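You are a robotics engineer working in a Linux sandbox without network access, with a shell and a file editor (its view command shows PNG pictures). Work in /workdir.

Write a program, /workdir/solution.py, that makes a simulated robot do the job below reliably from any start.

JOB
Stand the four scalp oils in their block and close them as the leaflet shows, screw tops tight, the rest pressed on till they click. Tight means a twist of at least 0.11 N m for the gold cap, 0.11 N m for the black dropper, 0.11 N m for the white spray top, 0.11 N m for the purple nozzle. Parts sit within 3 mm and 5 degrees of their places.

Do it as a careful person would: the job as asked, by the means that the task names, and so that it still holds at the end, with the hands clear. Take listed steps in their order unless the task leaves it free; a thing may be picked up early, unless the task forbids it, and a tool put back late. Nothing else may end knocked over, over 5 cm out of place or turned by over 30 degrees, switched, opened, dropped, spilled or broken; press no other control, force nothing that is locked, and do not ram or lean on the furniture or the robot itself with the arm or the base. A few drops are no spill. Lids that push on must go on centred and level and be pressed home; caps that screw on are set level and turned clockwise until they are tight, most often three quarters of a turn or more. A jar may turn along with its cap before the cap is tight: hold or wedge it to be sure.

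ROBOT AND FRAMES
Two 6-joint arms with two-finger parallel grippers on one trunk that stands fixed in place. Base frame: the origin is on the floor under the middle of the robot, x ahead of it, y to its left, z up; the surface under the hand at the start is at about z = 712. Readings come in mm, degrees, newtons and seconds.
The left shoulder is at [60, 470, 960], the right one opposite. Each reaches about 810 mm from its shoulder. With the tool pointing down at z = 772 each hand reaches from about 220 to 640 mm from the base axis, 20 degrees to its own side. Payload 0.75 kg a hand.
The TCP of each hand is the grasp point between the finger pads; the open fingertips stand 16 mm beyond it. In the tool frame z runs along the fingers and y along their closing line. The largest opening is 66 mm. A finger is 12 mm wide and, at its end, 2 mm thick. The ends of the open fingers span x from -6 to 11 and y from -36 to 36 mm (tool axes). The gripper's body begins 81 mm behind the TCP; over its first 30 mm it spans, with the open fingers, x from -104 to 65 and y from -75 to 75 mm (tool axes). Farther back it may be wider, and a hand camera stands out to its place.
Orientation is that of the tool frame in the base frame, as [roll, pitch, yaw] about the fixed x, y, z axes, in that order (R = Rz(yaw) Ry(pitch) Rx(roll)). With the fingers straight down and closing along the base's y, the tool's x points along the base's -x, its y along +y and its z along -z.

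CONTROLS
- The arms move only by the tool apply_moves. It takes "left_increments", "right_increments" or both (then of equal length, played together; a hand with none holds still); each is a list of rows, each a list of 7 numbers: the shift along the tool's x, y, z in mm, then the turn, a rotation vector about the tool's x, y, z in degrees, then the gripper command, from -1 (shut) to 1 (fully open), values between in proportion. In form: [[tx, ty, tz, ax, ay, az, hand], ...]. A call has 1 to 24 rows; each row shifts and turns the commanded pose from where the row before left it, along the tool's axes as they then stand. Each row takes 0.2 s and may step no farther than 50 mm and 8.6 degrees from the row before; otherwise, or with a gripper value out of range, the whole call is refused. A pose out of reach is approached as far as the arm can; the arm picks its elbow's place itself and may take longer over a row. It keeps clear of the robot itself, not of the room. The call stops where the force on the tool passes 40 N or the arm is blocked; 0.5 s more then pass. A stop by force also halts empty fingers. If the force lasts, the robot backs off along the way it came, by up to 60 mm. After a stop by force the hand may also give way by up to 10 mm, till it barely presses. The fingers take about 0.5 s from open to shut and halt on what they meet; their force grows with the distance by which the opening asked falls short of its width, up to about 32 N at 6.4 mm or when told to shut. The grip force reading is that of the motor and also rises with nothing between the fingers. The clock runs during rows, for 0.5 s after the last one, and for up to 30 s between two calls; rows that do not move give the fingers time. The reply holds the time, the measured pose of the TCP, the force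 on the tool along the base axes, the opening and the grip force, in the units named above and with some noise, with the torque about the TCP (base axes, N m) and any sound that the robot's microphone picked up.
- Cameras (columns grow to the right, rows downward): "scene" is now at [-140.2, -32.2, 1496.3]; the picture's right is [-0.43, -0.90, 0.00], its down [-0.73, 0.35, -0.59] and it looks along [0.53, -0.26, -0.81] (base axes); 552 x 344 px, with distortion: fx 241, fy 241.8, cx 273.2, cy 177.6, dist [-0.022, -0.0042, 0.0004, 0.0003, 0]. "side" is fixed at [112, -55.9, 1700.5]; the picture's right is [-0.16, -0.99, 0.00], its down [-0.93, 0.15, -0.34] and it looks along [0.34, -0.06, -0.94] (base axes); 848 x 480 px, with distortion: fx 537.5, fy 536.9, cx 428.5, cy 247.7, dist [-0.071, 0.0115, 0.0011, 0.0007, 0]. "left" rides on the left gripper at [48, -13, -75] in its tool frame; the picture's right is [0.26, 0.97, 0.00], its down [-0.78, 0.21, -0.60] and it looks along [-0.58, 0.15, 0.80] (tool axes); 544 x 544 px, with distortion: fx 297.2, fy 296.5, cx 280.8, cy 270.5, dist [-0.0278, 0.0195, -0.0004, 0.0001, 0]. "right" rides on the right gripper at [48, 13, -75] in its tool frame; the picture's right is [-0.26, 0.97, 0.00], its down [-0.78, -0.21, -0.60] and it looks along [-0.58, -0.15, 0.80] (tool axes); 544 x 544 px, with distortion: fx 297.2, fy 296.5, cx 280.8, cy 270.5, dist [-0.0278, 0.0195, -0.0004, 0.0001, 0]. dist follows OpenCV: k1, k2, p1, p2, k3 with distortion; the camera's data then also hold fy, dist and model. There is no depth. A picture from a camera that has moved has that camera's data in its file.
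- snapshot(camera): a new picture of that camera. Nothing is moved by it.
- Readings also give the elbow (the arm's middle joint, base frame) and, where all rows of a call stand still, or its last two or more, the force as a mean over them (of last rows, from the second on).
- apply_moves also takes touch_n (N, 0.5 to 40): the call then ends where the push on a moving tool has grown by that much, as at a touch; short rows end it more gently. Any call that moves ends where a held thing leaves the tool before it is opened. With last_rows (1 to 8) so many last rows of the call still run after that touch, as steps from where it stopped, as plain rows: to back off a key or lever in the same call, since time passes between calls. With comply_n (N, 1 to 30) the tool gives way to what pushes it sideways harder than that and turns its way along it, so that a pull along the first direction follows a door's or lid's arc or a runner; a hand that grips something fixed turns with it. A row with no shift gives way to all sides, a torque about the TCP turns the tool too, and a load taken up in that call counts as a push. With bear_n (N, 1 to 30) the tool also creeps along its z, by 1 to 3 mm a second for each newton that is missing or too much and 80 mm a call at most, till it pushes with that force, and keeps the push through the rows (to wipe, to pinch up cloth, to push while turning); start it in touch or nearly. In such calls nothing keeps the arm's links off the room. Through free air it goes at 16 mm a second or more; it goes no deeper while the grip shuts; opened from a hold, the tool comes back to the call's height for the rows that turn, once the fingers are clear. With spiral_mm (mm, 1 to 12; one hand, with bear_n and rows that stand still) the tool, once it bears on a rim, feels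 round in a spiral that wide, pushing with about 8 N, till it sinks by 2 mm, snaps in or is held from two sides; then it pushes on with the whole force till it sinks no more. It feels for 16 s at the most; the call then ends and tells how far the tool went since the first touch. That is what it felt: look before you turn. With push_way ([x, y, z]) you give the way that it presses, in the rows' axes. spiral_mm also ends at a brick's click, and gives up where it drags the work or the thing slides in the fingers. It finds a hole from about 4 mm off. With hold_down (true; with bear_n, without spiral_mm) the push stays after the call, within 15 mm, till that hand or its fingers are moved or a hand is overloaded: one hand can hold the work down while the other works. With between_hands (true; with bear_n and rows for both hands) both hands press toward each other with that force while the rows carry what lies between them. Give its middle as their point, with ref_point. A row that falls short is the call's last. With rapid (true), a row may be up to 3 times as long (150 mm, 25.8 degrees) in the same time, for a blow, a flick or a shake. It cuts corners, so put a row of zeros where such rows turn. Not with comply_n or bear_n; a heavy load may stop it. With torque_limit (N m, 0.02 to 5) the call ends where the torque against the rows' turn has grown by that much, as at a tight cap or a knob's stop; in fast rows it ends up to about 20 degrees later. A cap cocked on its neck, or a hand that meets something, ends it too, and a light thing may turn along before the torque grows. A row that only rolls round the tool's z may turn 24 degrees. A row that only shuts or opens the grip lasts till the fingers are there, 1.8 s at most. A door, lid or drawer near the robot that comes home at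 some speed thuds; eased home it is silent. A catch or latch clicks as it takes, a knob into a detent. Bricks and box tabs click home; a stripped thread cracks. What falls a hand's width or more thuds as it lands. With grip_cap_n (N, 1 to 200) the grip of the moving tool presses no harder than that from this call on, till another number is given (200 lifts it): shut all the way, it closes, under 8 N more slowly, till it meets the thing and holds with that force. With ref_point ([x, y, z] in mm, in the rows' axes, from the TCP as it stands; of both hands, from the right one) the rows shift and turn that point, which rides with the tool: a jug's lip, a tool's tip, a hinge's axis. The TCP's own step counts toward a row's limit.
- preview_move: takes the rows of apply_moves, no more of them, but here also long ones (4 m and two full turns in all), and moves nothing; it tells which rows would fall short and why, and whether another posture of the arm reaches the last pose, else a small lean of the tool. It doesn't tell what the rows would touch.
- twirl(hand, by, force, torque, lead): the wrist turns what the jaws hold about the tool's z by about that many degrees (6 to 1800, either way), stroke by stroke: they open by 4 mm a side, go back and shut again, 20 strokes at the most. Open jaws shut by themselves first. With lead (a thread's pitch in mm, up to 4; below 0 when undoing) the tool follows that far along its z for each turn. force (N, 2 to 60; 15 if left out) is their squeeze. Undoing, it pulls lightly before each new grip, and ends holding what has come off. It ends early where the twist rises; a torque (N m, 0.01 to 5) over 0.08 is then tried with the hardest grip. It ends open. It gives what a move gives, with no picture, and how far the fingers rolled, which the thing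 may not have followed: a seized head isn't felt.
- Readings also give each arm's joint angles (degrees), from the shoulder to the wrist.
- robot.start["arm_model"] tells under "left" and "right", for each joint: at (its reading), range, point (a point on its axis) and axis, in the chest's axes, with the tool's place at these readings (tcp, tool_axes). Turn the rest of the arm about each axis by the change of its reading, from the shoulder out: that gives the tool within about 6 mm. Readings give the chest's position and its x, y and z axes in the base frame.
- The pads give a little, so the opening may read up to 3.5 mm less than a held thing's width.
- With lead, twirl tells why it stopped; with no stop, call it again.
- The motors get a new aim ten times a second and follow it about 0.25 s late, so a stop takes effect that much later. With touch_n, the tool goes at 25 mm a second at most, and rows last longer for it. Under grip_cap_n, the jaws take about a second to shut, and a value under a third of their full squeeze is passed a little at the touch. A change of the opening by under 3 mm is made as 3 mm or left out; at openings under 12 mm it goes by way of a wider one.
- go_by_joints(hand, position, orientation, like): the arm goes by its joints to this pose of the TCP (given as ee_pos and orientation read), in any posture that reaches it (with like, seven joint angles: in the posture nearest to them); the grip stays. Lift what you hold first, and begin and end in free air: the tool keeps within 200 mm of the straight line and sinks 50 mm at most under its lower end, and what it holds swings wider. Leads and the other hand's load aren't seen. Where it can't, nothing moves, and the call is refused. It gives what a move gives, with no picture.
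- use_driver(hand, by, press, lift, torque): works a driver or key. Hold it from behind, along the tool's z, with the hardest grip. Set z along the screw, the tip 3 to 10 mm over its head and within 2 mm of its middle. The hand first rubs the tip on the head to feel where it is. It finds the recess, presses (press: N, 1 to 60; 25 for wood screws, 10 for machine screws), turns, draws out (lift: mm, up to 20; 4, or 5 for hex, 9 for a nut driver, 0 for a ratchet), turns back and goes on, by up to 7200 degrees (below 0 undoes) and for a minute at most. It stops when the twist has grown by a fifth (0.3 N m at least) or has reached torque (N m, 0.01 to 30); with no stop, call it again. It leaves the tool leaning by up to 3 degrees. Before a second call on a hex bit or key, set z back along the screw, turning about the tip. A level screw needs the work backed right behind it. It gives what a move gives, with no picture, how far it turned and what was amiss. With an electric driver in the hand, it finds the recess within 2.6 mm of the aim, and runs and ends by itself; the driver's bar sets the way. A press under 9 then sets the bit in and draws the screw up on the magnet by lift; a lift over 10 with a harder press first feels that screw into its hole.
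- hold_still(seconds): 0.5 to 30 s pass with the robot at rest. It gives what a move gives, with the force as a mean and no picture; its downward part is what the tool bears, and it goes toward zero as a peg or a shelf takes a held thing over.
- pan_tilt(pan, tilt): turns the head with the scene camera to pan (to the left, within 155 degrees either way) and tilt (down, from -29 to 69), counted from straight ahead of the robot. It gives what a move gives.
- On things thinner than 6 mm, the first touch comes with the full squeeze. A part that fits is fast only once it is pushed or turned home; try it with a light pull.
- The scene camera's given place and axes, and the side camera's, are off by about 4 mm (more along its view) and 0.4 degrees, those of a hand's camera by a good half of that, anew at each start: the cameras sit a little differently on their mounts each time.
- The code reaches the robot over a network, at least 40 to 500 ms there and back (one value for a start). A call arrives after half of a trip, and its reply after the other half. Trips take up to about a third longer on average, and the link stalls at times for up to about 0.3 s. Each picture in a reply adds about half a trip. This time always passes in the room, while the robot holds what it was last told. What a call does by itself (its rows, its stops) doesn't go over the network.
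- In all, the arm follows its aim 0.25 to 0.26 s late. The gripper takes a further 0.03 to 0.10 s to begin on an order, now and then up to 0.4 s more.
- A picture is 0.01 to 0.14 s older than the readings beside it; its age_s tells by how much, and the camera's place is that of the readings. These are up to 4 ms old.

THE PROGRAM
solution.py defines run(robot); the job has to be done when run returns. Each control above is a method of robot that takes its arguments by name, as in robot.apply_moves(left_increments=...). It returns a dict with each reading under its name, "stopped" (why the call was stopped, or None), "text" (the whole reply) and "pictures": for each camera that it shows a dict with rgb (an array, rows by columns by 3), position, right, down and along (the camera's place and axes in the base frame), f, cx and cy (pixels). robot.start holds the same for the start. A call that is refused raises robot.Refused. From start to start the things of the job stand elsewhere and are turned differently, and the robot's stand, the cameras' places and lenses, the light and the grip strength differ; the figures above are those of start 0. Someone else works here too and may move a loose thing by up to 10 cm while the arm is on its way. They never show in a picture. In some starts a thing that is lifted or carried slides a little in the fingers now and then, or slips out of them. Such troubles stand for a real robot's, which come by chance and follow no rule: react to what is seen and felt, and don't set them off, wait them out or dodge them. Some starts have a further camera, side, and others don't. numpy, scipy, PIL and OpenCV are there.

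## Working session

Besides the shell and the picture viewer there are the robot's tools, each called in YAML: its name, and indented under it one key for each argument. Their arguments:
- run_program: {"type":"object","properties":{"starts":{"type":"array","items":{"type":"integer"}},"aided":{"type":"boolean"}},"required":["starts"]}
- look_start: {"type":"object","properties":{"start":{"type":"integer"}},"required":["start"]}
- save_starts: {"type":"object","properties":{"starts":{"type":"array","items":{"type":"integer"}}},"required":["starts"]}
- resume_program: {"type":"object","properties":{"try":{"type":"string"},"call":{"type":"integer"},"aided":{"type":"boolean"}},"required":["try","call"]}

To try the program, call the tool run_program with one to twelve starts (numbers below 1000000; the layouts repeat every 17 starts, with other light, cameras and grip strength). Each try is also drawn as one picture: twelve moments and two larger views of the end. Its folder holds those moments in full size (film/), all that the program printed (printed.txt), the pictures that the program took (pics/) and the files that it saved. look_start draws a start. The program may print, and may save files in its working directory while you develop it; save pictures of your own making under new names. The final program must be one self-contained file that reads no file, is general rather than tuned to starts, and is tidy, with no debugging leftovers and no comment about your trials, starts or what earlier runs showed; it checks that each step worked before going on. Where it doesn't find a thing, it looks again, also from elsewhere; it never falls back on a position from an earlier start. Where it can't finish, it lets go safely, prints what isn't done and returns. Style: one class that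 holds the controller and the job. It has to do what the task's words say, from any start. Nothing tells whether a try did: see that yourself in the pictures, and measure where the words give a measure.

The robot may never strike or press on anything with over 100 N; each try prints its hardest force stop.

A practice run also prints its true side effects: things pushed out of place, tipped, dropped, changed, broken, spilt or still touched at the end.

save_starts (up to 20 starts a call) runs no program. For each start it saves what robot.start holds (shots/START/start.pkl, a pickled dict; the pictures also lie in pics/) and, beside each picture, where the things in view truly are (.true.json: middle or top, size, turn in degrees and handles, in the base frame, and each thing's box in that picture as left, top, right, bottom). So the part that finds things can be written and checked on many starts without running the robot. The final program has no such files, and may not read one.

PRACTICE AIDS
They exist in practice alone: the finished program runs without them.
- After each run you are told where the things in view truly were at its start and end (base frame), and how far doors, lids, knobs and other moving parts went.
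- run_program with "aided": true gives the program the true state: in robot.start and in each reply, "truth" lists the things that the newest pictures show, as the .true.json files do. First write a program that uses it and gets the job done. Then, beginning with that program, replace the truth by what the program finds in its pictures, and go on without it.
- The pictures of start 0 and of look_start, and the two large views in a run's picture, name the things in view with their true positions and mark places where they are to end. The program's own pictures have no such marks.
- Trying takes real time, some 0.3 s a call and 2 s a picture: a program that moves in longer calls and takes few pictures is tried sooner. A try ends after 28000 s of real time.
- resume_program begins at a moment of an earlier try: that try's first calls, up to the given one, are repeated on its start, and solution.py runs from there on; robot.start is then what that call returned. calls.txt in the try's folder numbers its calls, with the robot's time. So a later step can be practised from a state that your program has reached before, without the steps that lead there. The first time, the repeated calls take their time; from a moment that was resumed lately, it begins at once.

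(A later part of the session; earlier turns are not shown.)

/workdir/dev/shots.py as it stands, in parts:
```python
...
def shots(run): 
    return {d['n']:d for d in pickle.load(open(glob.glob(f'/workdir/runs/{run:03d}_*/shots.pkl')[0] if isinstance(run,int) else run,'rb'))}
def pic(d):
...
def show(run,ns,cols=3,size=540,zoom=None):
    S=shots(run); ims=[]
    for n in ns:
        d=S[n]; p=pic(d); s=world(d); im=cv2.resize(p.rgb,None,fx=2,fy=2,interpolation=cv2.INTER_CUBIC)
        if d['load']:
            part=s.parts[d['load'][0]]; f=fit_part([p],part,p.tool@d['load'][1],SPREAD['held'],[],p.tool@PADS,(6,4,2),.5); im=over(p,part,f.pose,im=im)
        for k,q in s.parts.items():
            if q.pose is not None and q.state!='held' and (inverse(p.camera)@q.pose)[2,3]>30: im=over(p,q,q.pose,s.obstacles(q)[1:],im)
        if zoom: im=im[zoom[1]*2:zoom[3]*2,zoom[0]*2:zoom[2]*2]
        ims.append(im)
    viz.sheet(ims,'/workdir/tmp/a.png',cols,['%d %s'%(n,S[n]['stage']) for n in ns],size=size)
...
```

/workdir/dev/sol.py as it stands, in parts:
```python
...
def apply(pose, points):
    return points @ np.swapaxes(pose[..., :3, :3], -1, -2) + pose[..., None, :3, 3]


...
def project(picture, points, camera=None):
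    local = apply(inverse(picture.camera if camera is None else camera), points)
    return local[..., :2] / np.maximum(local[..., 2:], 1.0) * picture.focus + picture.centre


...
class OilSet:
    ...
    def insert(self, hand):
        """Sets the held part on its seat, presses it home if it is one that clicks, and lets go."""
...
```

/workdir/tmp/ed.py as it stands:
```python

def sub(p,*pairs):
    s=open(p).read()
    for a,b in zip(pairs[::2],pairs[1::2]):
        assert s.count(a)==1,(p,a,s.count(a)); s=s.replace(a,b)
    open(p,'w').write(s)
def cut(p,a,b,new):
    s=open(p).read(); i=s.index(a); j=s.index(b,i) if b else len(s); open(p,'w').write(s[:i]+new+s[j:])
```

```bash
cd /workdir; cat > dev/lg.sh <<'EOF'
#!/bin/bash
# lg.sh RUN lo hi [pattern to drop]
awk -F/ -v a=$2 -v b=$3 '$1>=a && $1<=b' runs/$1/log.txt | grep -v "${4:-XXXX}" | cut -c1-${W:-140}
EOF
chmod +x dev/lg.sh
cat > dev/brief.sh <<'EOF'
#!/bin/bash
for r in "$@"; do echo "#### $r"; grep -a "plan \|FAILED\|loosen\|push_home\|thud\|crack\|strokes\|located .* False\|left the tool\|force on" runs/$r/log.txt | sed 's/^[0-9]*\/[0-9]* *loosen/L/; s/cost //; s/ [0-9.]*s$//; s/plan //; s/lean //' | cut -c1-110 | tr '\n' ';' | sed 's/;L/ L/g; s/;/\n/g'; done
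EOF
chmod +x dev/brief.sh; dev/brief.sh 027_start34 027_start41 027_start43
```

```text
#### 027_start34
111/217 located stand None False
134/286 located plug None False
150/333 located dropper None False
150/333 located spray None False
244/518 pink right 60 w 22 standing [359. -86. 712.] 19.4
267/551 brown left 30 w 27 set [545.  94. 720.] 5.5
312/613 blue left 50 w 18 set [547.  32. 720.] 9.9 L L L L L L L L
407/710 FAILED Failed('the blue bottle would not go on') ['mount', 'mount', 'transfer', 'insert', 'insert', 'p
419/725 blue left 40 w 34 set [547.  32. 720.] 6.2
431/737   ! apply_moves  stopped in row 6 (left hand): the held thing left the tool
 the commanded pose is now
431/740 FAILED Failed('the blue bottle left the fingers') ['mount', 'mount', 'transfer', 'pick', 'pick', 'slid
498/844 blue left 40 w 34 set [547.  32. 720.] 6.1
530/884 FAILED Failed('the blue bottle did not go all the way down') ['mount', 'mount', 'transfer', 'insert', 
543/901 blue left 40 w 34 set [547.  32. 720.] 6.1 L L L
610/976 green right 40 w 38 set [548. -32. 720.] 6.2 L L
671/1049 pink right 20 w 42 set [549. -98. 720.] 4.7
718/1103 plug right 10 w 16 standing [359. -86. 720.] 8.6
739/1131 plug left 25 w 16 set [545.  94. 801.] 4.5
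785/1190 gold right -90 w 25 lying [372. -95. 724.] 9.8
806/1222 gold left 60 w 25 set [545.  94. 791.] 5.8 L L L L L L L L
913/1337 strokes left 20 span 90 score 4.0
969/1438 dropper right 40 w 26 set [547.  32. 791.] 6.0
1013/1489 strokes left 30 span 60 score 5.8
1086/1610 spray right 30 w 27.5 set [548. -32. 808.] 4.8 L
1143/1676 strokes right 30 span 60 score 6.0
1225/1808 cover right 30 w 24 set [548. -32. 821.] 4.7
1270/1862 nozzle right -75 w 30 set [549. -98. 811.] 7.8 L
1312/1912 strokes right 30 span 90 score 4.0
1378/2026 tip right -90 w 13.6 set [549. -98. 840.] 6.9
#### 027_start41
161/350 gold left 90 w 32 lying [323. 385. 724.] 14.3
184/392 brown left 15 w 27 set [445. 235. 720.] 4.2
222/439 blue left 15 w 34 set [445. 173. 720.] 4.2
262/486 green left 40 w 38 set [446. 109. 720.] 5.2 L
310/540 pink left 15 w 42 set [446.  43. 720.] 4.3
352/590 plug left 25 w 16 set [445. 235. 801.] 4.5
388/636 gold left 50 w 25 set [445. 235. 791.] 5.4 L
427/682 strokes left 0 span 165 score 1.1
464/767 dropper left 35 w 26 set [445. 173. 791.] 4.9 L L
514/821 strokes left 0 span 165 score 1.1
553/901 spray right 40 w 27.5 set [446. 109. 808.] 5.5
591/945 strokes left 0 span 165 score 1.1
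632/1031 cover right 50 w 24 set [446. 109. 821.] 8.0
641/1045   ! apply_moves  stopped in row 1 (right hand): the force on the tool passed its limit at 49 N (the r
641/1046 FAILED Failed('the right arm was stopped in row 1 (right hand): the force on the tool passed its limi
644/1050 cover right 50 w 24 set [446. 109. 821.] 8.0
653/1058   ! apply_moves  stopped in row 1 (right hand): the force on the tool passed its limit at 40 N (the r
653/1059 FAILED Failed('the right arm was stopped in row 1 (right hand): the force on the tool passed its limi
656/1063 cover right 35 w 24 set [446. 109. 821.] 8.7
705/1119 nozzle left -60 w 30 set [446.  43. 811.] 6.1
737/1157 strokes left 10 span 120 score 2.4
783/1246 tip right -85 w 13.6 set [446.  43. 840.] 6.7
#### 027_start43
159/339 cover left 15 w 24 standing [338.  -9. 712.] 8.3
170/356   ! apply_moves  stopped in row 14 (left hand): the held thing left the tool
 the commanded pose is no
170/360 FAILED Failed('the left arm was stopped in row 14 (left hand): the held thing left the tool
 the comma
183/375 brown left 15 w 27 set [448. 287. 720.] 4.2
226/426 blue left 15 w 34 set [448. 225. 720.] 4.2 L
274/483 green left 15 w 38 set [448. 161. 720.] 4.3
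310/528 pink left 15 w 42 set [448.  95. 720.] 4.3
348/571 plug left 30 w 16 set [448. 287. 801.] 4.8 L
392/619 gold left 90 w 25 set [448. 287. 791.] 7.2 L L
447/673 strokes left 0 span 165 score 1.1
485/752 dropper left 40 w 26 set [448. 225. 791.] 5.4
523/791 strokes left 0 span 165 score 1.1
564/872 spray left 50 w 27.5 set [448. 161. 808.] 8.5
568/877 FAILED Failed('the white spray top is not where it was') ['mount', 'mount', 'transfer', 'pick', 'pick'
635/975 spray left 50 w 27.5 set [448. 161. 808.] 8.4
638/983 FAILED Failed('the white spray top is not where it was') ['mount', 'mount', 'transfer', 'pick', 'pick'
705/1080 spray left 50 w 27.5 set [448. 161. 808.] 8.4
746/1127 strokes left 0 span 165 score 1.1
786/1202 cover left 5 w 24 set [448. 161. 821.] 4.1
788/1207 FAILED Failed('the clear spray cover is not where it was') ['mount', 'mount', 'transfer', 'pick', 'pi
849/1286 cover left 50 w 24 set [448. 161. 821.] 5.4 L L L L L L L L
924/1356 FAILED Failed('the clear spray cover would not go on') ['mount', 'mount', 'transfer', 'insert', 'inse
939/1373 cover left 5 w 24 set [448. 161. 821.] 4.1 L L L L L L L L
1013/1437 FAILED Failed('the clear spray cover would not go on') ['mount', 'mount', 'transfer', 'insert', 'ins
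1024/1450 cover left 5 w 24 set [448. 161. 821.] 4.1 L L L L L L L L
1106/1518 FAILED Failed('the clear spray cover would not go on') ['mount', 'mount', 'transfer', 'insert', 'ins
1118/1531 cover left 5 w 24 set [448. 161. 821.] 4.1 L L L L L L L L
1197/1596 FAILED Failed('the clear spray cover would not go on') ['mount', 'mount', 'transfer', 'insert', 'ins
1210/1610 cover left 5 w 24 set [448. 161. 821.] 4.1 L L L L L L L L
1279/1668 FAILED Failed('the clear spray cover would not go on') ['mount', 'mount', 'transfer', 'insert', 'ins
```

```bash
cd /workdir; dev/lg.sh 027_start34 60 243 "load s" | head -50; dev/lg.sh 027_start34 312 345; dev/lg.sh 027_start34 407 432;  dev/lg.sh 027_start34 498 531
```

```text
69/148     off left 0.7 [ 1.7  0.1 -5.1] [  2. -22. 119.   2.  80.   8.]
70/151     off right 0.7 [4.3 2.7 0.7] [34. 17. 83. -3. 68. 39.]
99/188 clutter 11484 bare 347
99/188   sight stand 9 sta [ 564. -260.] 1.33 1.2 | sta [ 564. -260.] 1.37 1.2 | sta [ 500. -504.] 0.22 2.3
100/192     off right 0.7 [-3.5  2.2 -4.9] [ 32.  40.  69. -16.  69. 106.]
102/197     off right 0.7 [ 2.1 -2.3  2.1] [  1.  21. 111.  67.  39. 106.]
103/197   sight stand 2 sta [ 578. -311.] 0.12 1.7 | sta [ 514. -163.] 0.07 0.9 | sta [ 518. -404.] 0.22 0.3
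107/207   sight stand 2 sta [ 565. -306.] 0.55 1.6 | sta [ 557. -263.] 0.20 1.8 | sta [ 575. -165.] 0.15 1.2
108/212     off right 0.7 [0.8 1.4 4.5] [  8.  20. 104. -19.  56.  84.]
111/217   sight stand 2 sta [ 550. -264.] 0.56 1.0 | sta [ 464. -469.] 0.17 1.6 | sta [ 347. -495.] 0.32 0.3
111/217 located stand None False
111/217   sight brown 9 sta [455. -59.] 0.71 1.1 | sta [455. -59.] 0.41 1.5 | lyi [475. -91.] 0.25 1.4
112/222     off right 0.7 [0.5 5.2 1. ] [ 53.  48.  61. -15.  69. 133.]
115/229     off right 0.7 [-0.9 -5.8 -2. ] [ 38.  44.  68.  15.  65. -44.]
116/229   sight brown 2 sta [455. -59.] 0.91 2.0 | sta [455. -59.] 0.91 2.0 | lyi [456. -39.] 0.17 2.0
116/229 located brown standing err [-0.8 -0.1  0.2] tilt 0/0 
116/229   sight blue 9 sta [660.  94.] 1.24 1.9 | sta [659.  94.] 1.15 2.9 | sta [659.  94.] 1.15 2.0
118/241     off left 0.7 [-5.4 -1.3  0.1] [-32.  50.  55.   1.  42. 127.]
120/246     off left 0.7 [ 3.5  1.7 -1.5] [  2. -22. 119.   2.  80.   8.]
122/253     off right 0.7 [-2.5  1.2 -4.4] [  39.   58.   43.    4.   37. -127.]
123/253   sight blue 2 sta [659.  94.] 0.94 2.0 | sta [661.  82.] 0.24 2.0 | lyi [668. 109.] 0.13 2.0
123/253 located blue standing err [ 0.4  0.6 -0.4] tilt 0/0 
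123/253   sight green 9 sta [454. 101.] 1.14 3.0 | sta [454. 101.] 1.14 3.0 | lyi [424.  86.] 0.09 3.4
125/264     off left 0.7 [-5.  -4.   3.8] [-22.  34.  93. -52.  58.  -2.]
127/268     off left 0.7 [ 1.6  2.7 -2. ] [ -55.   51.   47.   17.   83. -128.]
128/268   sight green 2 sta [454. 101.] 1.09 2.0 | sta [454. 101.] 1.08 2.0 | sta [454. 101.] 1.08 2.0
128/268 located green standing err [-0.2  0.8 -0.4] tilt 0/0 
128/268   sight pink 9 sta [656.  -7.] 0.91 1.6 | sta [638.   3.] 0.31 1.0 | lyi [682. -13.] 0.20 1.3
129/273     off left 0.7 [4.2 6.  1. ] [-26.  57.  58. -71.  37. -81.]
134/286   sight pink 2 sta [655.  -8.] 1.13 2.0 | lyi [656. -26.] 0.23 1.9 | lyi [662. -39.] 0.12 1.8
134/286 located pink standing err [-0.3 -0.5 -0.1] tilt 0/0 
134/286   sight plug 9 lyi [ 770. -496.] 0.05 2.0 | sta [ 774. -495.] 0.04 2.0 | sta [ 351. -552.] 0.02 3.0
134/286 located plug None False
134/286   sight gold 9 lyi [ 361. -178.] 0.89 1.0 | sta [ 359. -178.] 0.71 1.0 | lyi [ 400. -590.] 0.41 2.1
138/301     off right 0.7 [ 4.9 -1.  -0.6] [ 29.  47.  72.  21.  85. 159.]
139/301   sight gold 2 lyi [ 361. -177.] 0.96 2.0 | lyi [ 361. -177.] 0.95 2.0 | sta [ 362. -177.] 0.51 1.4
139/301 located gold lying err [-0.9  0.3  0.9] tilt 90/89 dyaw 1
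139/301   sight dropper 9 lyi [217. -29.] 0.39 1.0 | lyi [ 583. -536.] 0.25 2.0 | lyi [ 284. -233.] 0.18 1.0
141/312     off left 0.7 [-4.3 -2.5 -1.3] [-50.  35. 100. -56.  55.  37.]
144/320     off right 0.7 [-3.3 -3.   0.8] [ 42.  29. 113.  59.  58. -42.]
145/320   sight dropper 2 lyi [393.  12.] 0.00 1.0 | lyi [ 419. -141.] 0.00 1.2 | lyi [ 426. -138.] 0.00 1.4
150/333   sight dropper 2 lyi [ 519. -592.] 0.38 2.0 | lyi [ 579. -620.] 0.44 1.0 | lyi [ 519. -592.] 0.35 2.0
150/333 located dropper None False
150/333   sight spray 9 lyi [ 339. -596.] 0.15 3.0 | lyi [ 849. -483.] 0.13 1.0 | lyi [ 785. -481.] 0.08 1.9
150/333 located spray None False
150/333   sight cover 9 lyi [ 620. -531.] 0.52 1.7 | sta [ 288. -353.] 0.31 2.0 | sta [ 615. -531.] 0.31 1.9
151/338     off right 0.7 [ 2.4  3.1 -0.6] [  9.  46.  75. -36.  59. 125.]
155/348   sight cover 2 lyi [390.  -1.] 1.43 1.0 | lyi [391.  -3.] 1.43 1.0 | sta [391.  -4.] 1.36 1.0
156/354     off right 0.7 [-4.6  2.2  1.4] [ 52.  32. 102.   3.  19. -95.]
158/359     off right 0.7 [ 1.1 -4.8  2. ] [ -5. -22. 120.  -0.  85.  -5.]
312/613   seat brown [-0.1 -0.7 -0.8]
312/613 seated brown 0.4 err [-0.7  0.7 -0.4] tilt 0/0 
312/613 == state blue
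312/613 plan blue left lean 50 w 18 set [547.  32. 720.] cost 9.9 0.4s
314/621     off left 0.7 [1.  3.2 2.3] [-26.  53.  60. -48.  30.  72.]
315/621   refit s1.02 v0.56 [ 0.3 -1.   0.1] err [ 0.7 -0.4 -0.3] tilt 0/0 
316/623     off left 0.4 [-1.3 -4.   4.1] [-27.  60.  51. -47.  30.  70.]
317/623   refit s1.07 v0.67 [-0.1  0.   0.1] err [ 0.6 -0.3 -0.2] tilt 0/0 
319/625   refit s1.05 v0.88 [-0.2 -0.1 -0. ] err [ 0.4 -0.4 -0.3] tilt 0/0 
323/631 picked gap 17.4 19.9
324/634     off left 0.7 [-4.3  0.1  0.1] [-35.  48.  70. -57.  34.  87.]
325/634   load s0.66 [ 0.2 -0.4  0.2] err [ 0.4 -1.3 -0.9] tilt 0/1 
327/636   load s0.68 [ 0.3 -0.7  0.4] err [-0.1 -0.1 -0.6] tilt 0/1 
329/639   load s0.75 [ 0.3 -0.7  0.2] err [ 0.4 -0.7 -0.7] tilt 0/1 
330/639   load s0.76 [ 0.4 -0.7 -0. ] err [ 0.5 -0.9 -0.7] tilt 1/1 
330/639   seat blue [ 0.1 -2.6  0.2]
331/641     off left 0.35 [ 3.6 -0.6 -1.5] [-35.  49.  68. -57.  35.  87.]
333/643     off left 0.35 [ 2.8  0.4 -2.5] [-35.  50.  68. -58.  34.  89.]
334/644     off left 0.35 [ 0.3  0.3 -3.9] [-35.  50.  68. -58.  34.  89.]
337/646   load s0.76 [ 0.4 -0.8 -0.1] err [ 0.  -0.5 -0.2] tilt 0/0 
337/646   seat blue [ 0.3 -3.  -0.1]
342/651     off left 0.35 [-1.3  1.5 -3.4] [-35.  50.  68. -58.  34.  88.]
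344/653     sink False 23.8:[ 1.5  0.1 25.8]
344/653   loosen
407/710     sink False 23.8:[ 0.1 -0.6 25.7]
407/710   loosen
407/710 FAILED Failed('the blue bottle would not go on') ['mount', 'mount', 'transfer', 'insert', 'insert', 'pass_gate']
407/710 MAKE SAFE NoneType: None
409/712   load s0.88 [ 0.4 -0.8 -0.2] err [ 0.  -0.8 -0.3] tilt 0/0 
410/716     off left 0.7 [-1.5  1.8 -5. ] [-13.  47.  76. -60.  51. 109.]
411/716   load s0.86 [ 0.4 -1.1  0. ] err [-0.3 -0.6 -0.6] tilt 0/0 
415/720     sink False 1.5:[ 1.  -1.1  3.8]
419/725 == state blue
419/725 plan blue left lean 40 w 34 set [547.  32. 720.] cost 6.2 0.1s
420/727     off left 0.7 [-1.8 -2.3  2. ] [-13.  51.  63. -42.  62. 102.]
421/727   refit s1.04 v0.87 [ 0.3 -1.4 -0.7] err [ 0.2 -0.4 -0.7] tilt 0/0 
423/729   refit s1.24 v0.97 [ 0.1 -0.4 -0.4] err [ 0.3 -0.9 -1.1] tilt 0/0 
425/732   refit s1.25 v0.96 [0.  0.  0.4] err [ 0.3 -0.8 -0.7] tilt 0/0 
431/737   ! apply_moves  stopped in row 6 (left hand): the held thing left the tool; the commanded pose is now the 
431/740 FAILED Failed('the blue bottle left the fingers') ['mount', 'mount', 'transfer', 'pick', 'pick', 'slide', 'slide', 'move', 'play', '
431/740 MAKE SAFE NoneType: None
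498/844   sight blue 2 sta [594. 210.] 0.84 2.0 | sta [594. 210.] 0.84 2.0 | lyi [601. 200.] 0.19 2.0
498/844 located blue standing err [ 0.2  0.7 -0.4] tilt 0/0 
498/844 == state blue
498/844 plan blue left lean 40 w 34 set [547.  32. 720.] cost 6.1 0.1s
501/853   refit s1.08 v0.91 [ 0.2 -0.7 -0.4] err [ 0.4 -0.1 -0.8] tilt 0/0 
503/855   refit s1.26 v0.95 [-0.1 -0.4 -0.2] err [ 0.3 -0.5 -1. ] tilt 0/0 
505/857   refit s1.32 v0.96 [ 0.2 -0.2  0.2] err [ 0.6 -0.6 -0.8] tilt 0/0 
511/865 picked gap 33.3 25.8
512/870     off left 0.7 [-0.2 -1.1 -3.5] [-53.  57.  52.  42.  50. -68.]
513/870   load s1.32 [ 0.5 -0.7  0. ] err [ 0.9  0.3 -0.1] tilt 0/1 
515/871   load s1.28 [ 0.5 -0.7  0.2] err [ 0.1  0.6 -0.2] tilt 0/0 
517/874   load s1.34 [ 0.5 -0.7  0.2] err [ 0.8  0.7 -0.2] tilt 0/0 
518/874   load s1.35 [ 0.5 -0.7  0.1] err [ 0.9  0.6 -0.2] tilt 0/0 
518/874   seat blue [ 0.2  0.7 -0.1]
522/878   load s1.34 [ 0.5 -0.6  0.1] err [ 0.9  0.6 -0.1] tilt 0/1 
522/878   seat blue [ 0.3  0.7 -0.1]
528/884     sink True 23.8:[-0.6  1.  23.4] 21.5:[-0.1  0.8 20.7]
529/884     sink False 18.0:[ 1.1 -0.3 20.8]
530/884   load s1.29 [ 0.5 -0.6 -0. ] err [ 0.4  0.9 -0.4] tilt 0/0 
530/884 FAILED Failed('the blue bottle did not go all the way down') ['mount', 'mount', 'transfer', 'insert', 'insert']
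530/884 MAKE SAFE NoneType: None
```

```bash
cd /workdir; cat >> dev/shots.py <<'EOF'
EOF
python3 - <<'EOF'
exec(open('/workdir/tmp/ed.py').read())
sub('/workdir/dev/shots.py',"if isinstance(run,int) else run,'rb'))}","if isinstance(run,int) else f'/workdir/runs/{run}/shots.pkl','rb'))}",
"        if zoom: im=","        if d['block'] is not None:\n            for a in project(p,apply(d['block'],BLOCK_EDGES.points)): cv2.circle(im,tuple(int(v) for v in np.clip(a*2+.5,-99,9999)*4),5,(255,0,255),-1,cv2.LINE_AA,2)\n        if zoom: im=")
EOF
python3 dev/shots.py 027_start34 325 327 329 337 425 513; dev/lg.sh 027_start34 425 498 "off \|sight" | head; python3 - <<'EOF'
import sys; sys.path.insert(0,'/workdir/dev')
from shots import *
S=shots('027_start34'); last=None
for n,d in S.items():
    t=d['seen'].get('blue square bottle')
    if t and 400<n<505 and (t['centre'],t['yaw'])!=last: last=(t['centre'],t['yaw']); print(n,d['reply']['time_s'],last,t['tilt'])
EOF
```

```text
425/732   refit s1.25 v0.96 [0.  0.  0.4] err [ 0.3 -0.8 -0.7] tilt 0/0 
431/737   ! apply_moves  stopped in row 6 (left hand): the held thing left the tool; the commanded pose is now the 
431/740 FAILED Failed('the blue bottle left the fingers') ['mount', 'mount', 'transfer', 'pick', 'pick', 'slide', 'slide', 'move', 'play', '
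431/740 MAKE SAFE NoneType: None
434/744 == state survey
491/823 clutter 9822 bare 348
498/844 located blue standing err [ 0.2  0.7 -0.4] tilt 0/0 
498/844 == state blue
498/844 plan blue left lean 40 w 34 set [547.  32. 720.] cost 6.1 0.1s
409 712.1 ([545.0, 19.0, 838.0], -85.0) 0
411 715.8 ([594.0, 212.0, 777.0], -86.0) 0
421 727.2 ([596.0, 209.0, 752.0], -86.0) 0
436 746.8 ([597.0, 200.0, 752.0], -87.0) 0
```

View /workdir/tmp/a.png

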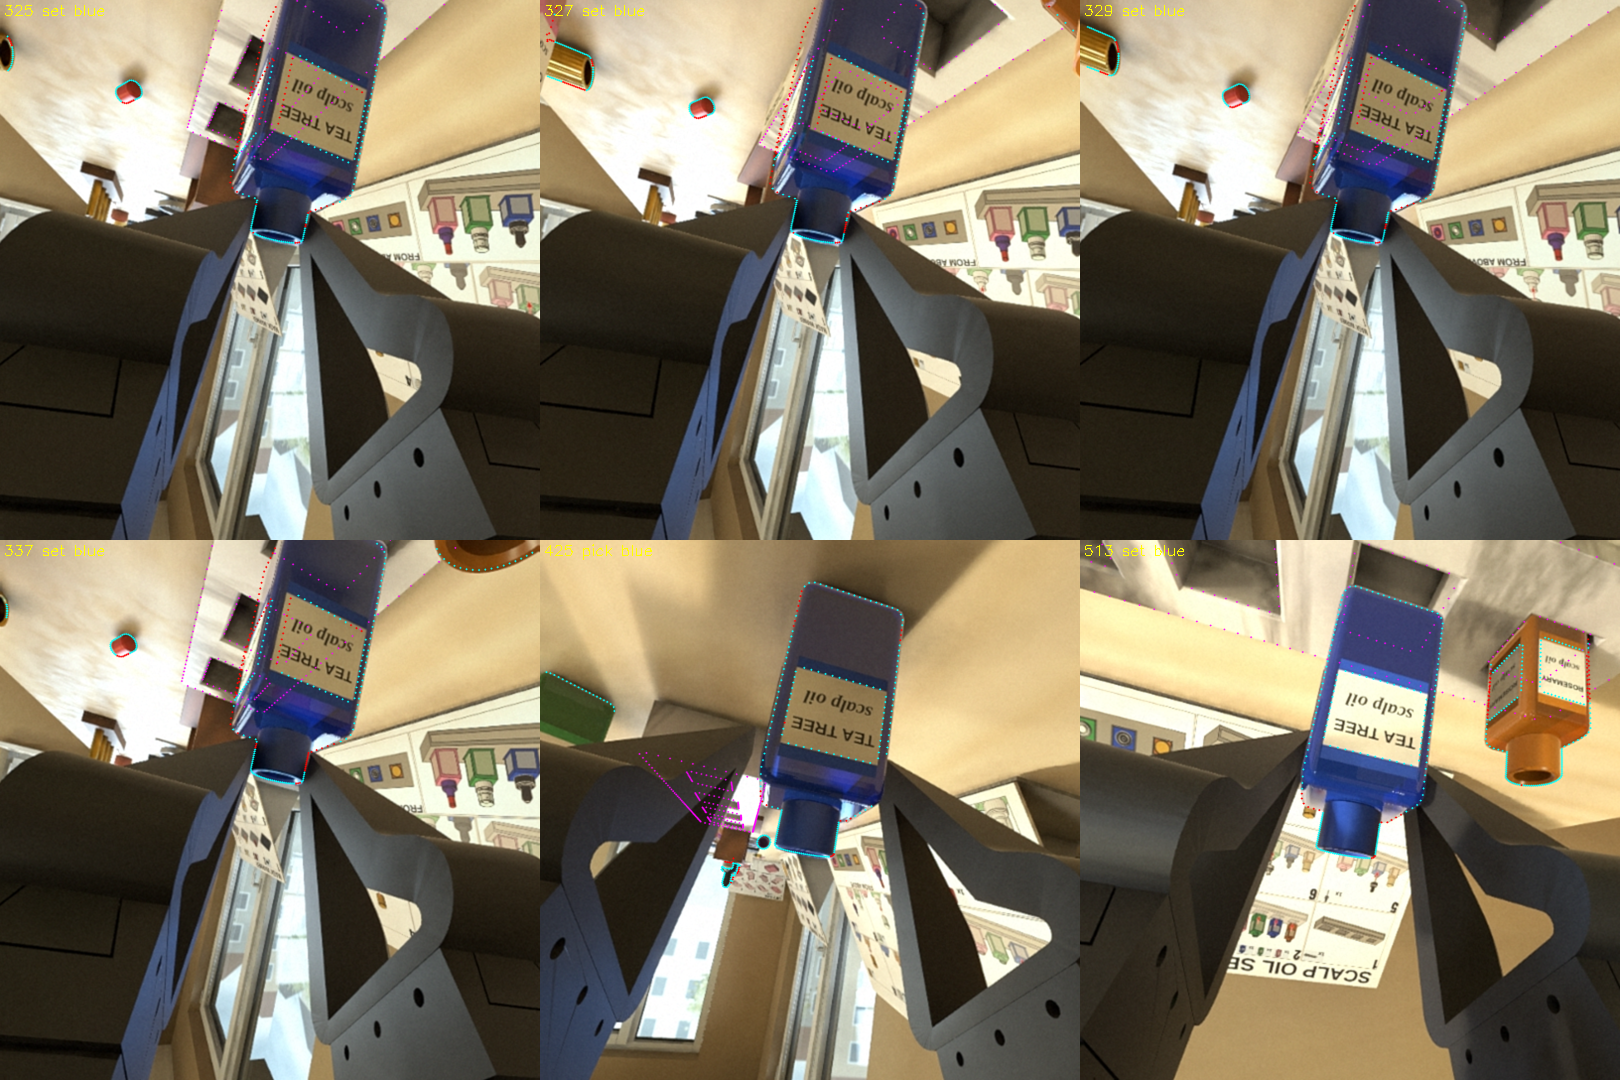

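```bash
cd /workdir; dev/lg.sh 027_start41 632 668; dev/lg.sh 027_start43 159 183; dev/lg.sh 027_start43 564 568;  dev/lg.sh 027_start43 635 638; dev/lg.sh 027_start43 786 788; dev/lg.sh 027_start43 845 885 "off "; python3 - <<'EOF'
import sys; sys.path.insert(0,'/workdir/dev')
from shots import *
for r,lo,hi in (('027_start41',630,660),('027_start43',160,183),('027_start43',564,570),('027_start43',845,885)):
    print(r,[n for n in shots(r) if lo<=n<=hi])
EOF
```

```text
632/1031   seat spray [ 0.1 -0.1 -0.2]
632/1031 seated spray 0.3 err [ 0.  -0.1  0.6] tilt 0/0 
632/1031 == state cover
632/1031 plan cover right lean 50 w 24 set [446. 109. 821.] cost 8.0 0.3s
634/1039     off right 0.7 [-3.9  2.4 -0.2] [  31.   49.   81.   75.   37. -105.]
635/1039   refit s1.42 v1.00 [ 0.4  0.2 -0.1] err [0.6 0.3 0.2] tilt 0/0 
637/1041   refit s1.26 v1.00 [-0.2  0.7 -0. ] err [0.5 0.9 0.1] tilt 0/0 
638/1043     off right 0.4 [ 6.4  5.7 21.8] [  33.   58.   74.   78.   36. -108.]
639/1043   refit s1.34 v1.00 [ 0.3  0.4 -0.4] err [0.7 0.7 0. ] tilt 0/0 
639/1043     off right 0.35 [ 6.4  5.7 21.8] [  33.   58.   74.   78.   36. -108.]
640/1045     off right 0.35 [ 7.2  5.2 21.5] [  33.   58.   75.   79.   35. -108.]
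641/1045   ! apply_moves  stopped in row 1 (right hand): the force on the tool passed its limit at 49 N (the reading
641/1046 FAILED Failed('the right arm was stopped in row 1 (right hand): the force on the tool passed its limit at 49 N (the readings are fr
641/1046 MAKE SAFE NoneType: None
644/1050 == state cover
644/1050 plan cover right lean 50 w 24 set [446. 109. 821.] cost 8.0 0.2s
646/1052   refit s1.42 v1.00 [ 0.1  0.3 -0.1] err [0.6 0.5 0.3] tilt 0/0 
648/1054   refit s1.37 v1.00 [-0.3  0.3  0.1] err [0.3 0.8 0.4] tilt 0/0 
649/1056     off right 0.4 [ 6.3  6.7 22.5] [  33.   59.   73.   76.   38. -107.]
650/1056   refit s1.35 v1.00 [ 0.4  0.2 -0.2] err [0.8 0.7 0.3] tilt 0/0 
650/1056     off right 0.35 [ 6.3  6.7 22.5] [  33.   59.   73.   76.   38. -107.]
651/1057     off right 0.35 [ 0.1 14.2 22.2] [  31.   61.   67.   70.   44. -105.]
652/1058     off right 0.35 [ 0.1 14.3 22.2] [  31.   61.   67.   70.   44. -105.]
653/1058   ! apply_moves  stopped in row 1 (right hand): the force on the tool passed its limit at 40 N (the reading
653/1059 FAILED Failed('the right arm was stopped in row 1 (right hand): the force on the tool passed its limit at 40 N (the readings are fr
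653/1059 MAKE SAFE NoneType: None
656/1063 == state cover
656/1063 plan cover right lean 35 w 24 set [446. 109. 821.] cost 8.7 0.1s
658/1066   refit s1.42 v1.00 [-0.1 -0.6  0.1] err [ 0.4 -0.1  0.5] tilt 0/0 
660/1068   refit s1.37 v1.00 [-0.2  0.3  0.1] err [0.3 0.2 0.6] tilt 0/0 
661/1070     off right 0.4 [3.1 0.2 4.5] [ 37.  57.  69.  43.  33. -69.]
662/1070   refit s1.39 v1.00 [ 0.5  0.3 -0.3] err [0.8 0.2 0.4] tilt 0/0 
662/1070     off right 0.35 [3.1 0.2 4.5] [ 37.  57.  69.  43.  33. -69.]
663/1071     off right 0.35 [ 9.1 -5.6  6.6] [ 38.  55.  72.  41.  28. -60.]
664/1072     off right 0.35 [ 4.3 -1.2  5.1] [ 38.  55.  72.  41.  28. -60.]
665/1073     off right 0.35 [ 4.8 -1.   4.8] [ 38.  55.  72.  41.  28. -60.]
666/1074     off right 0.35 [ 4.  -1.4  4.3] [ 38.  55.  72.  41.  28. -60.]
159/339   sight tip 2 lyi [ 597. -176.] 1.18 2.0 | sta [ 596. -179.] 0.54 1.4
159/339 located tip lying err [ 0.3  0.6 -0.6] tilt 90/89 dyaw 0
159/339 == state fetch
159/339 plan cover left lean 15 w 24 standing [338.  -9. 712.] cost 8.3 1.1s
162/349   refit s0.80 v1.00 [ 0.   0.3 -0.1] err [0.5 0.1 0.8] tilt 0/0 
164/351   refit s0.88 v1.00 [-0.2 -0.1  0.1] err [ 0.3 -0.   0.9] tilt 0/0 
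166/352   refit s0.85 v1.00 [0.  0.2 0.2] err [0.7 0.1 0.7] tilt 0/0 
169/356 picked gap 22.4 10.6
170/356   ! apply_moves  stopped in row 14 (left hand): the held thing left the tool; the commanded pose is now the
170/360 FAILED Failed('the left arm was stopped in row 14 (left hand): the held thing left the tool; the commanded pose is now the measured 
170/360 MAKE SAFE NoneType: None
173/362   load s0.21 [0.2 0.1 0. ] err [107.7  44.7  77.7] tilt 0/90 dyaw -73
175/366   load s0.15 [ 0.3  0.2 -0. ] err [107.7  43.5  30.4] tilt 0/90 dyaw -136
179/370     sink True 1.5:[ 0.4 -0.   1.5] -1.0:[ 0.6  0.  -1.7] -3.5:[ 0.6  0.2 -3.9]
183/375 == state brown
183/375 plan brown left lean 15 w 27 set [448. 287. 720.] cost 4.2 0.1s
564/872   seat dropper [ 0.5 -0.  -0.2]
564/872 seated dropper 1.0 err [0.4 0.1 0.3] tilt 0/0 
564/872 == state spray
564/872 plan spray left lean 50 w 27.5 set [448. 161. 808.] cost 8.5 0.1s
566/875   refit s0.60 v0.72 [-0.4  1.1 -3.7] err [ 0.1  0.1 -3.3] tilt 0/0 
567/877     off left 0.4 [ 2.6 -0.7  3.2] [-53.  61.  49.   3.  21.  -5.]
568/877   refit s0.67 v1.00 [ 2.5 -2.9  2. ] err [ 2.5 -2.8 -1.3] tilt 0/0 
568/877 FAILED Failed('the white spray top is not where it was') ['mount', 'mount', 'transfer', 'pick', 'pick', 'refit', 'refit']
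568/877 MAKE SAFE NoneType: None
635/975   sight spray 2 rac [ 497. -118.] 1.41 2.0 | lyi [702. 373.] 0.70 1.0 | lyi [698. 368.] 0.49 1.0
635/975 located spray racked err [ 0.7 -0.4  0.6] tilt 0/0 
635/975 == state spray
635/975 plan spray left lean 50 w 27.5 set [448. 161. 808.] cost 8.4 0.1s
636/978     off right 0.7 [ 1.9 -0.8 -3.2] [ -4. -22. 120.  -1.  83.  -2.]
638/983   refit s0.40 v1.00 [-0.5  0.4 -1. ] err [ 0.2 -0.  -0.4] tilt 0/0 
638/983 FAILED Failed('the white spray top is not where it was') ['mount', 'mount', 'transfer', 'pick', 'pick', 'refit', 'refit']
638/983 MAKE SAFE NoneType: None
786/1202   seat spray [ 0.2  0.  -0.2]
786/1202 seated spray 0.3 err [0.4 0.  0.6] tilt 0/0 
786/1202 == state cover
786/1202 plan cover left lean 5 w 24 set [448. 161. 821.] cost 4.1 0.2s
788/1207   refit s0.00 v1.00 [0. 0. 0.] err [108.   43.    0.5] tilt 0/90 dyaw 138
788/1207 FAILED Failed('the clear spray cover is not where it was') ['mount', 'mount', 'transfer', 'pick', 'pick', 'refit', 'refit', 'check_
788/1207 MAKE SAFE NoneType: None
845/1277 clutter 8156 bare 360
845/1277   sight cover 9 lyi [229. -52.] 1.31 4.7 | sta [229. -52.] 0.51 4.7 | lyi [ 509. -338.] 0.49 1.5
849/1286   sight cover 2 lyi [229. -52.] 1.11 2.0 | sta [230. -52.] 0.72 2.0 | set [448. 161.] 0.00 0.0
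849/1286 located cover lying err [-0.3 -0.2 -0.2] tilt 90/90 dyaw 180
849/1286 == state cover
849/1286 plan cover left lean 50 w 24 set [448. 161. 821.] cost 5.4 0.1s
852/1294   refit s1.24 v1.00 [ 0.5  0.6 -0. ] err [ 0.2  0.4 -0.2] tilt 90/90 dyaw 179
854/1296   refit s1.03 v1.00 [-0.8 -0.2 -0.6] err [-0.6  0.2 -0.8] tilt 90/90 dyaw -180
856/1298   refit s1.12 v1.00 [-0.3  0.2 -0.7] err [-0.7  0.4 -1.2] tilt 90/90 dyaw -179
860/1303 picked gap 22.4 8.5
862/1307   load s1.01 [ 0.9 -1.2 -0.5] err [ 0.8  1.8 -0.3] tilt 1/179 dyaw -26
864/1308   load s1.05 [ 1.  -1.6 -0.3] err [0.3 0.9 0. ] tilt 0/179 dyaw -9
866/1310   load s1.17 [ 1.1 -1.8  0. ] err [0.9 1.4 0.3] tilt 0/179 dyaw 12
867/1310   load s1.18 [ 1.2 -2.   0.2] err [0.7 1.3 0.4] tilt 0/179 dyaw 82
867/1310   seat cover [-0.1  0.   0.4]
870/1313   load s1.19 [ 1.1 -1.8 -0. ] err [0.8 1.  0.3] tilt 0/179 dyaw -148
870/1313   seat cover [-0.1  0.1  0.4]
877/1319     sink False 16.5:[ 0.3 -0.4 18.3]
877/1319   loosen
879/1320   load s1.13 [ 1.3 -2.2  0.9] err [0.4 0.6 0. ] tilt 1/179 dyaw 100
879/1320   seat cover [-0.1  0.   0.5]
027_start41 [630, 632, 635, 637, 639, 646, 648, 650, 658, 660]
027_start43 [162, 164, 166, 173, 175]
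027_start43 [564, 566, 568]
027_start43 [845, 847, 849, 852, 854, 856, 862, 864, 866, 867, 870, 879]
```

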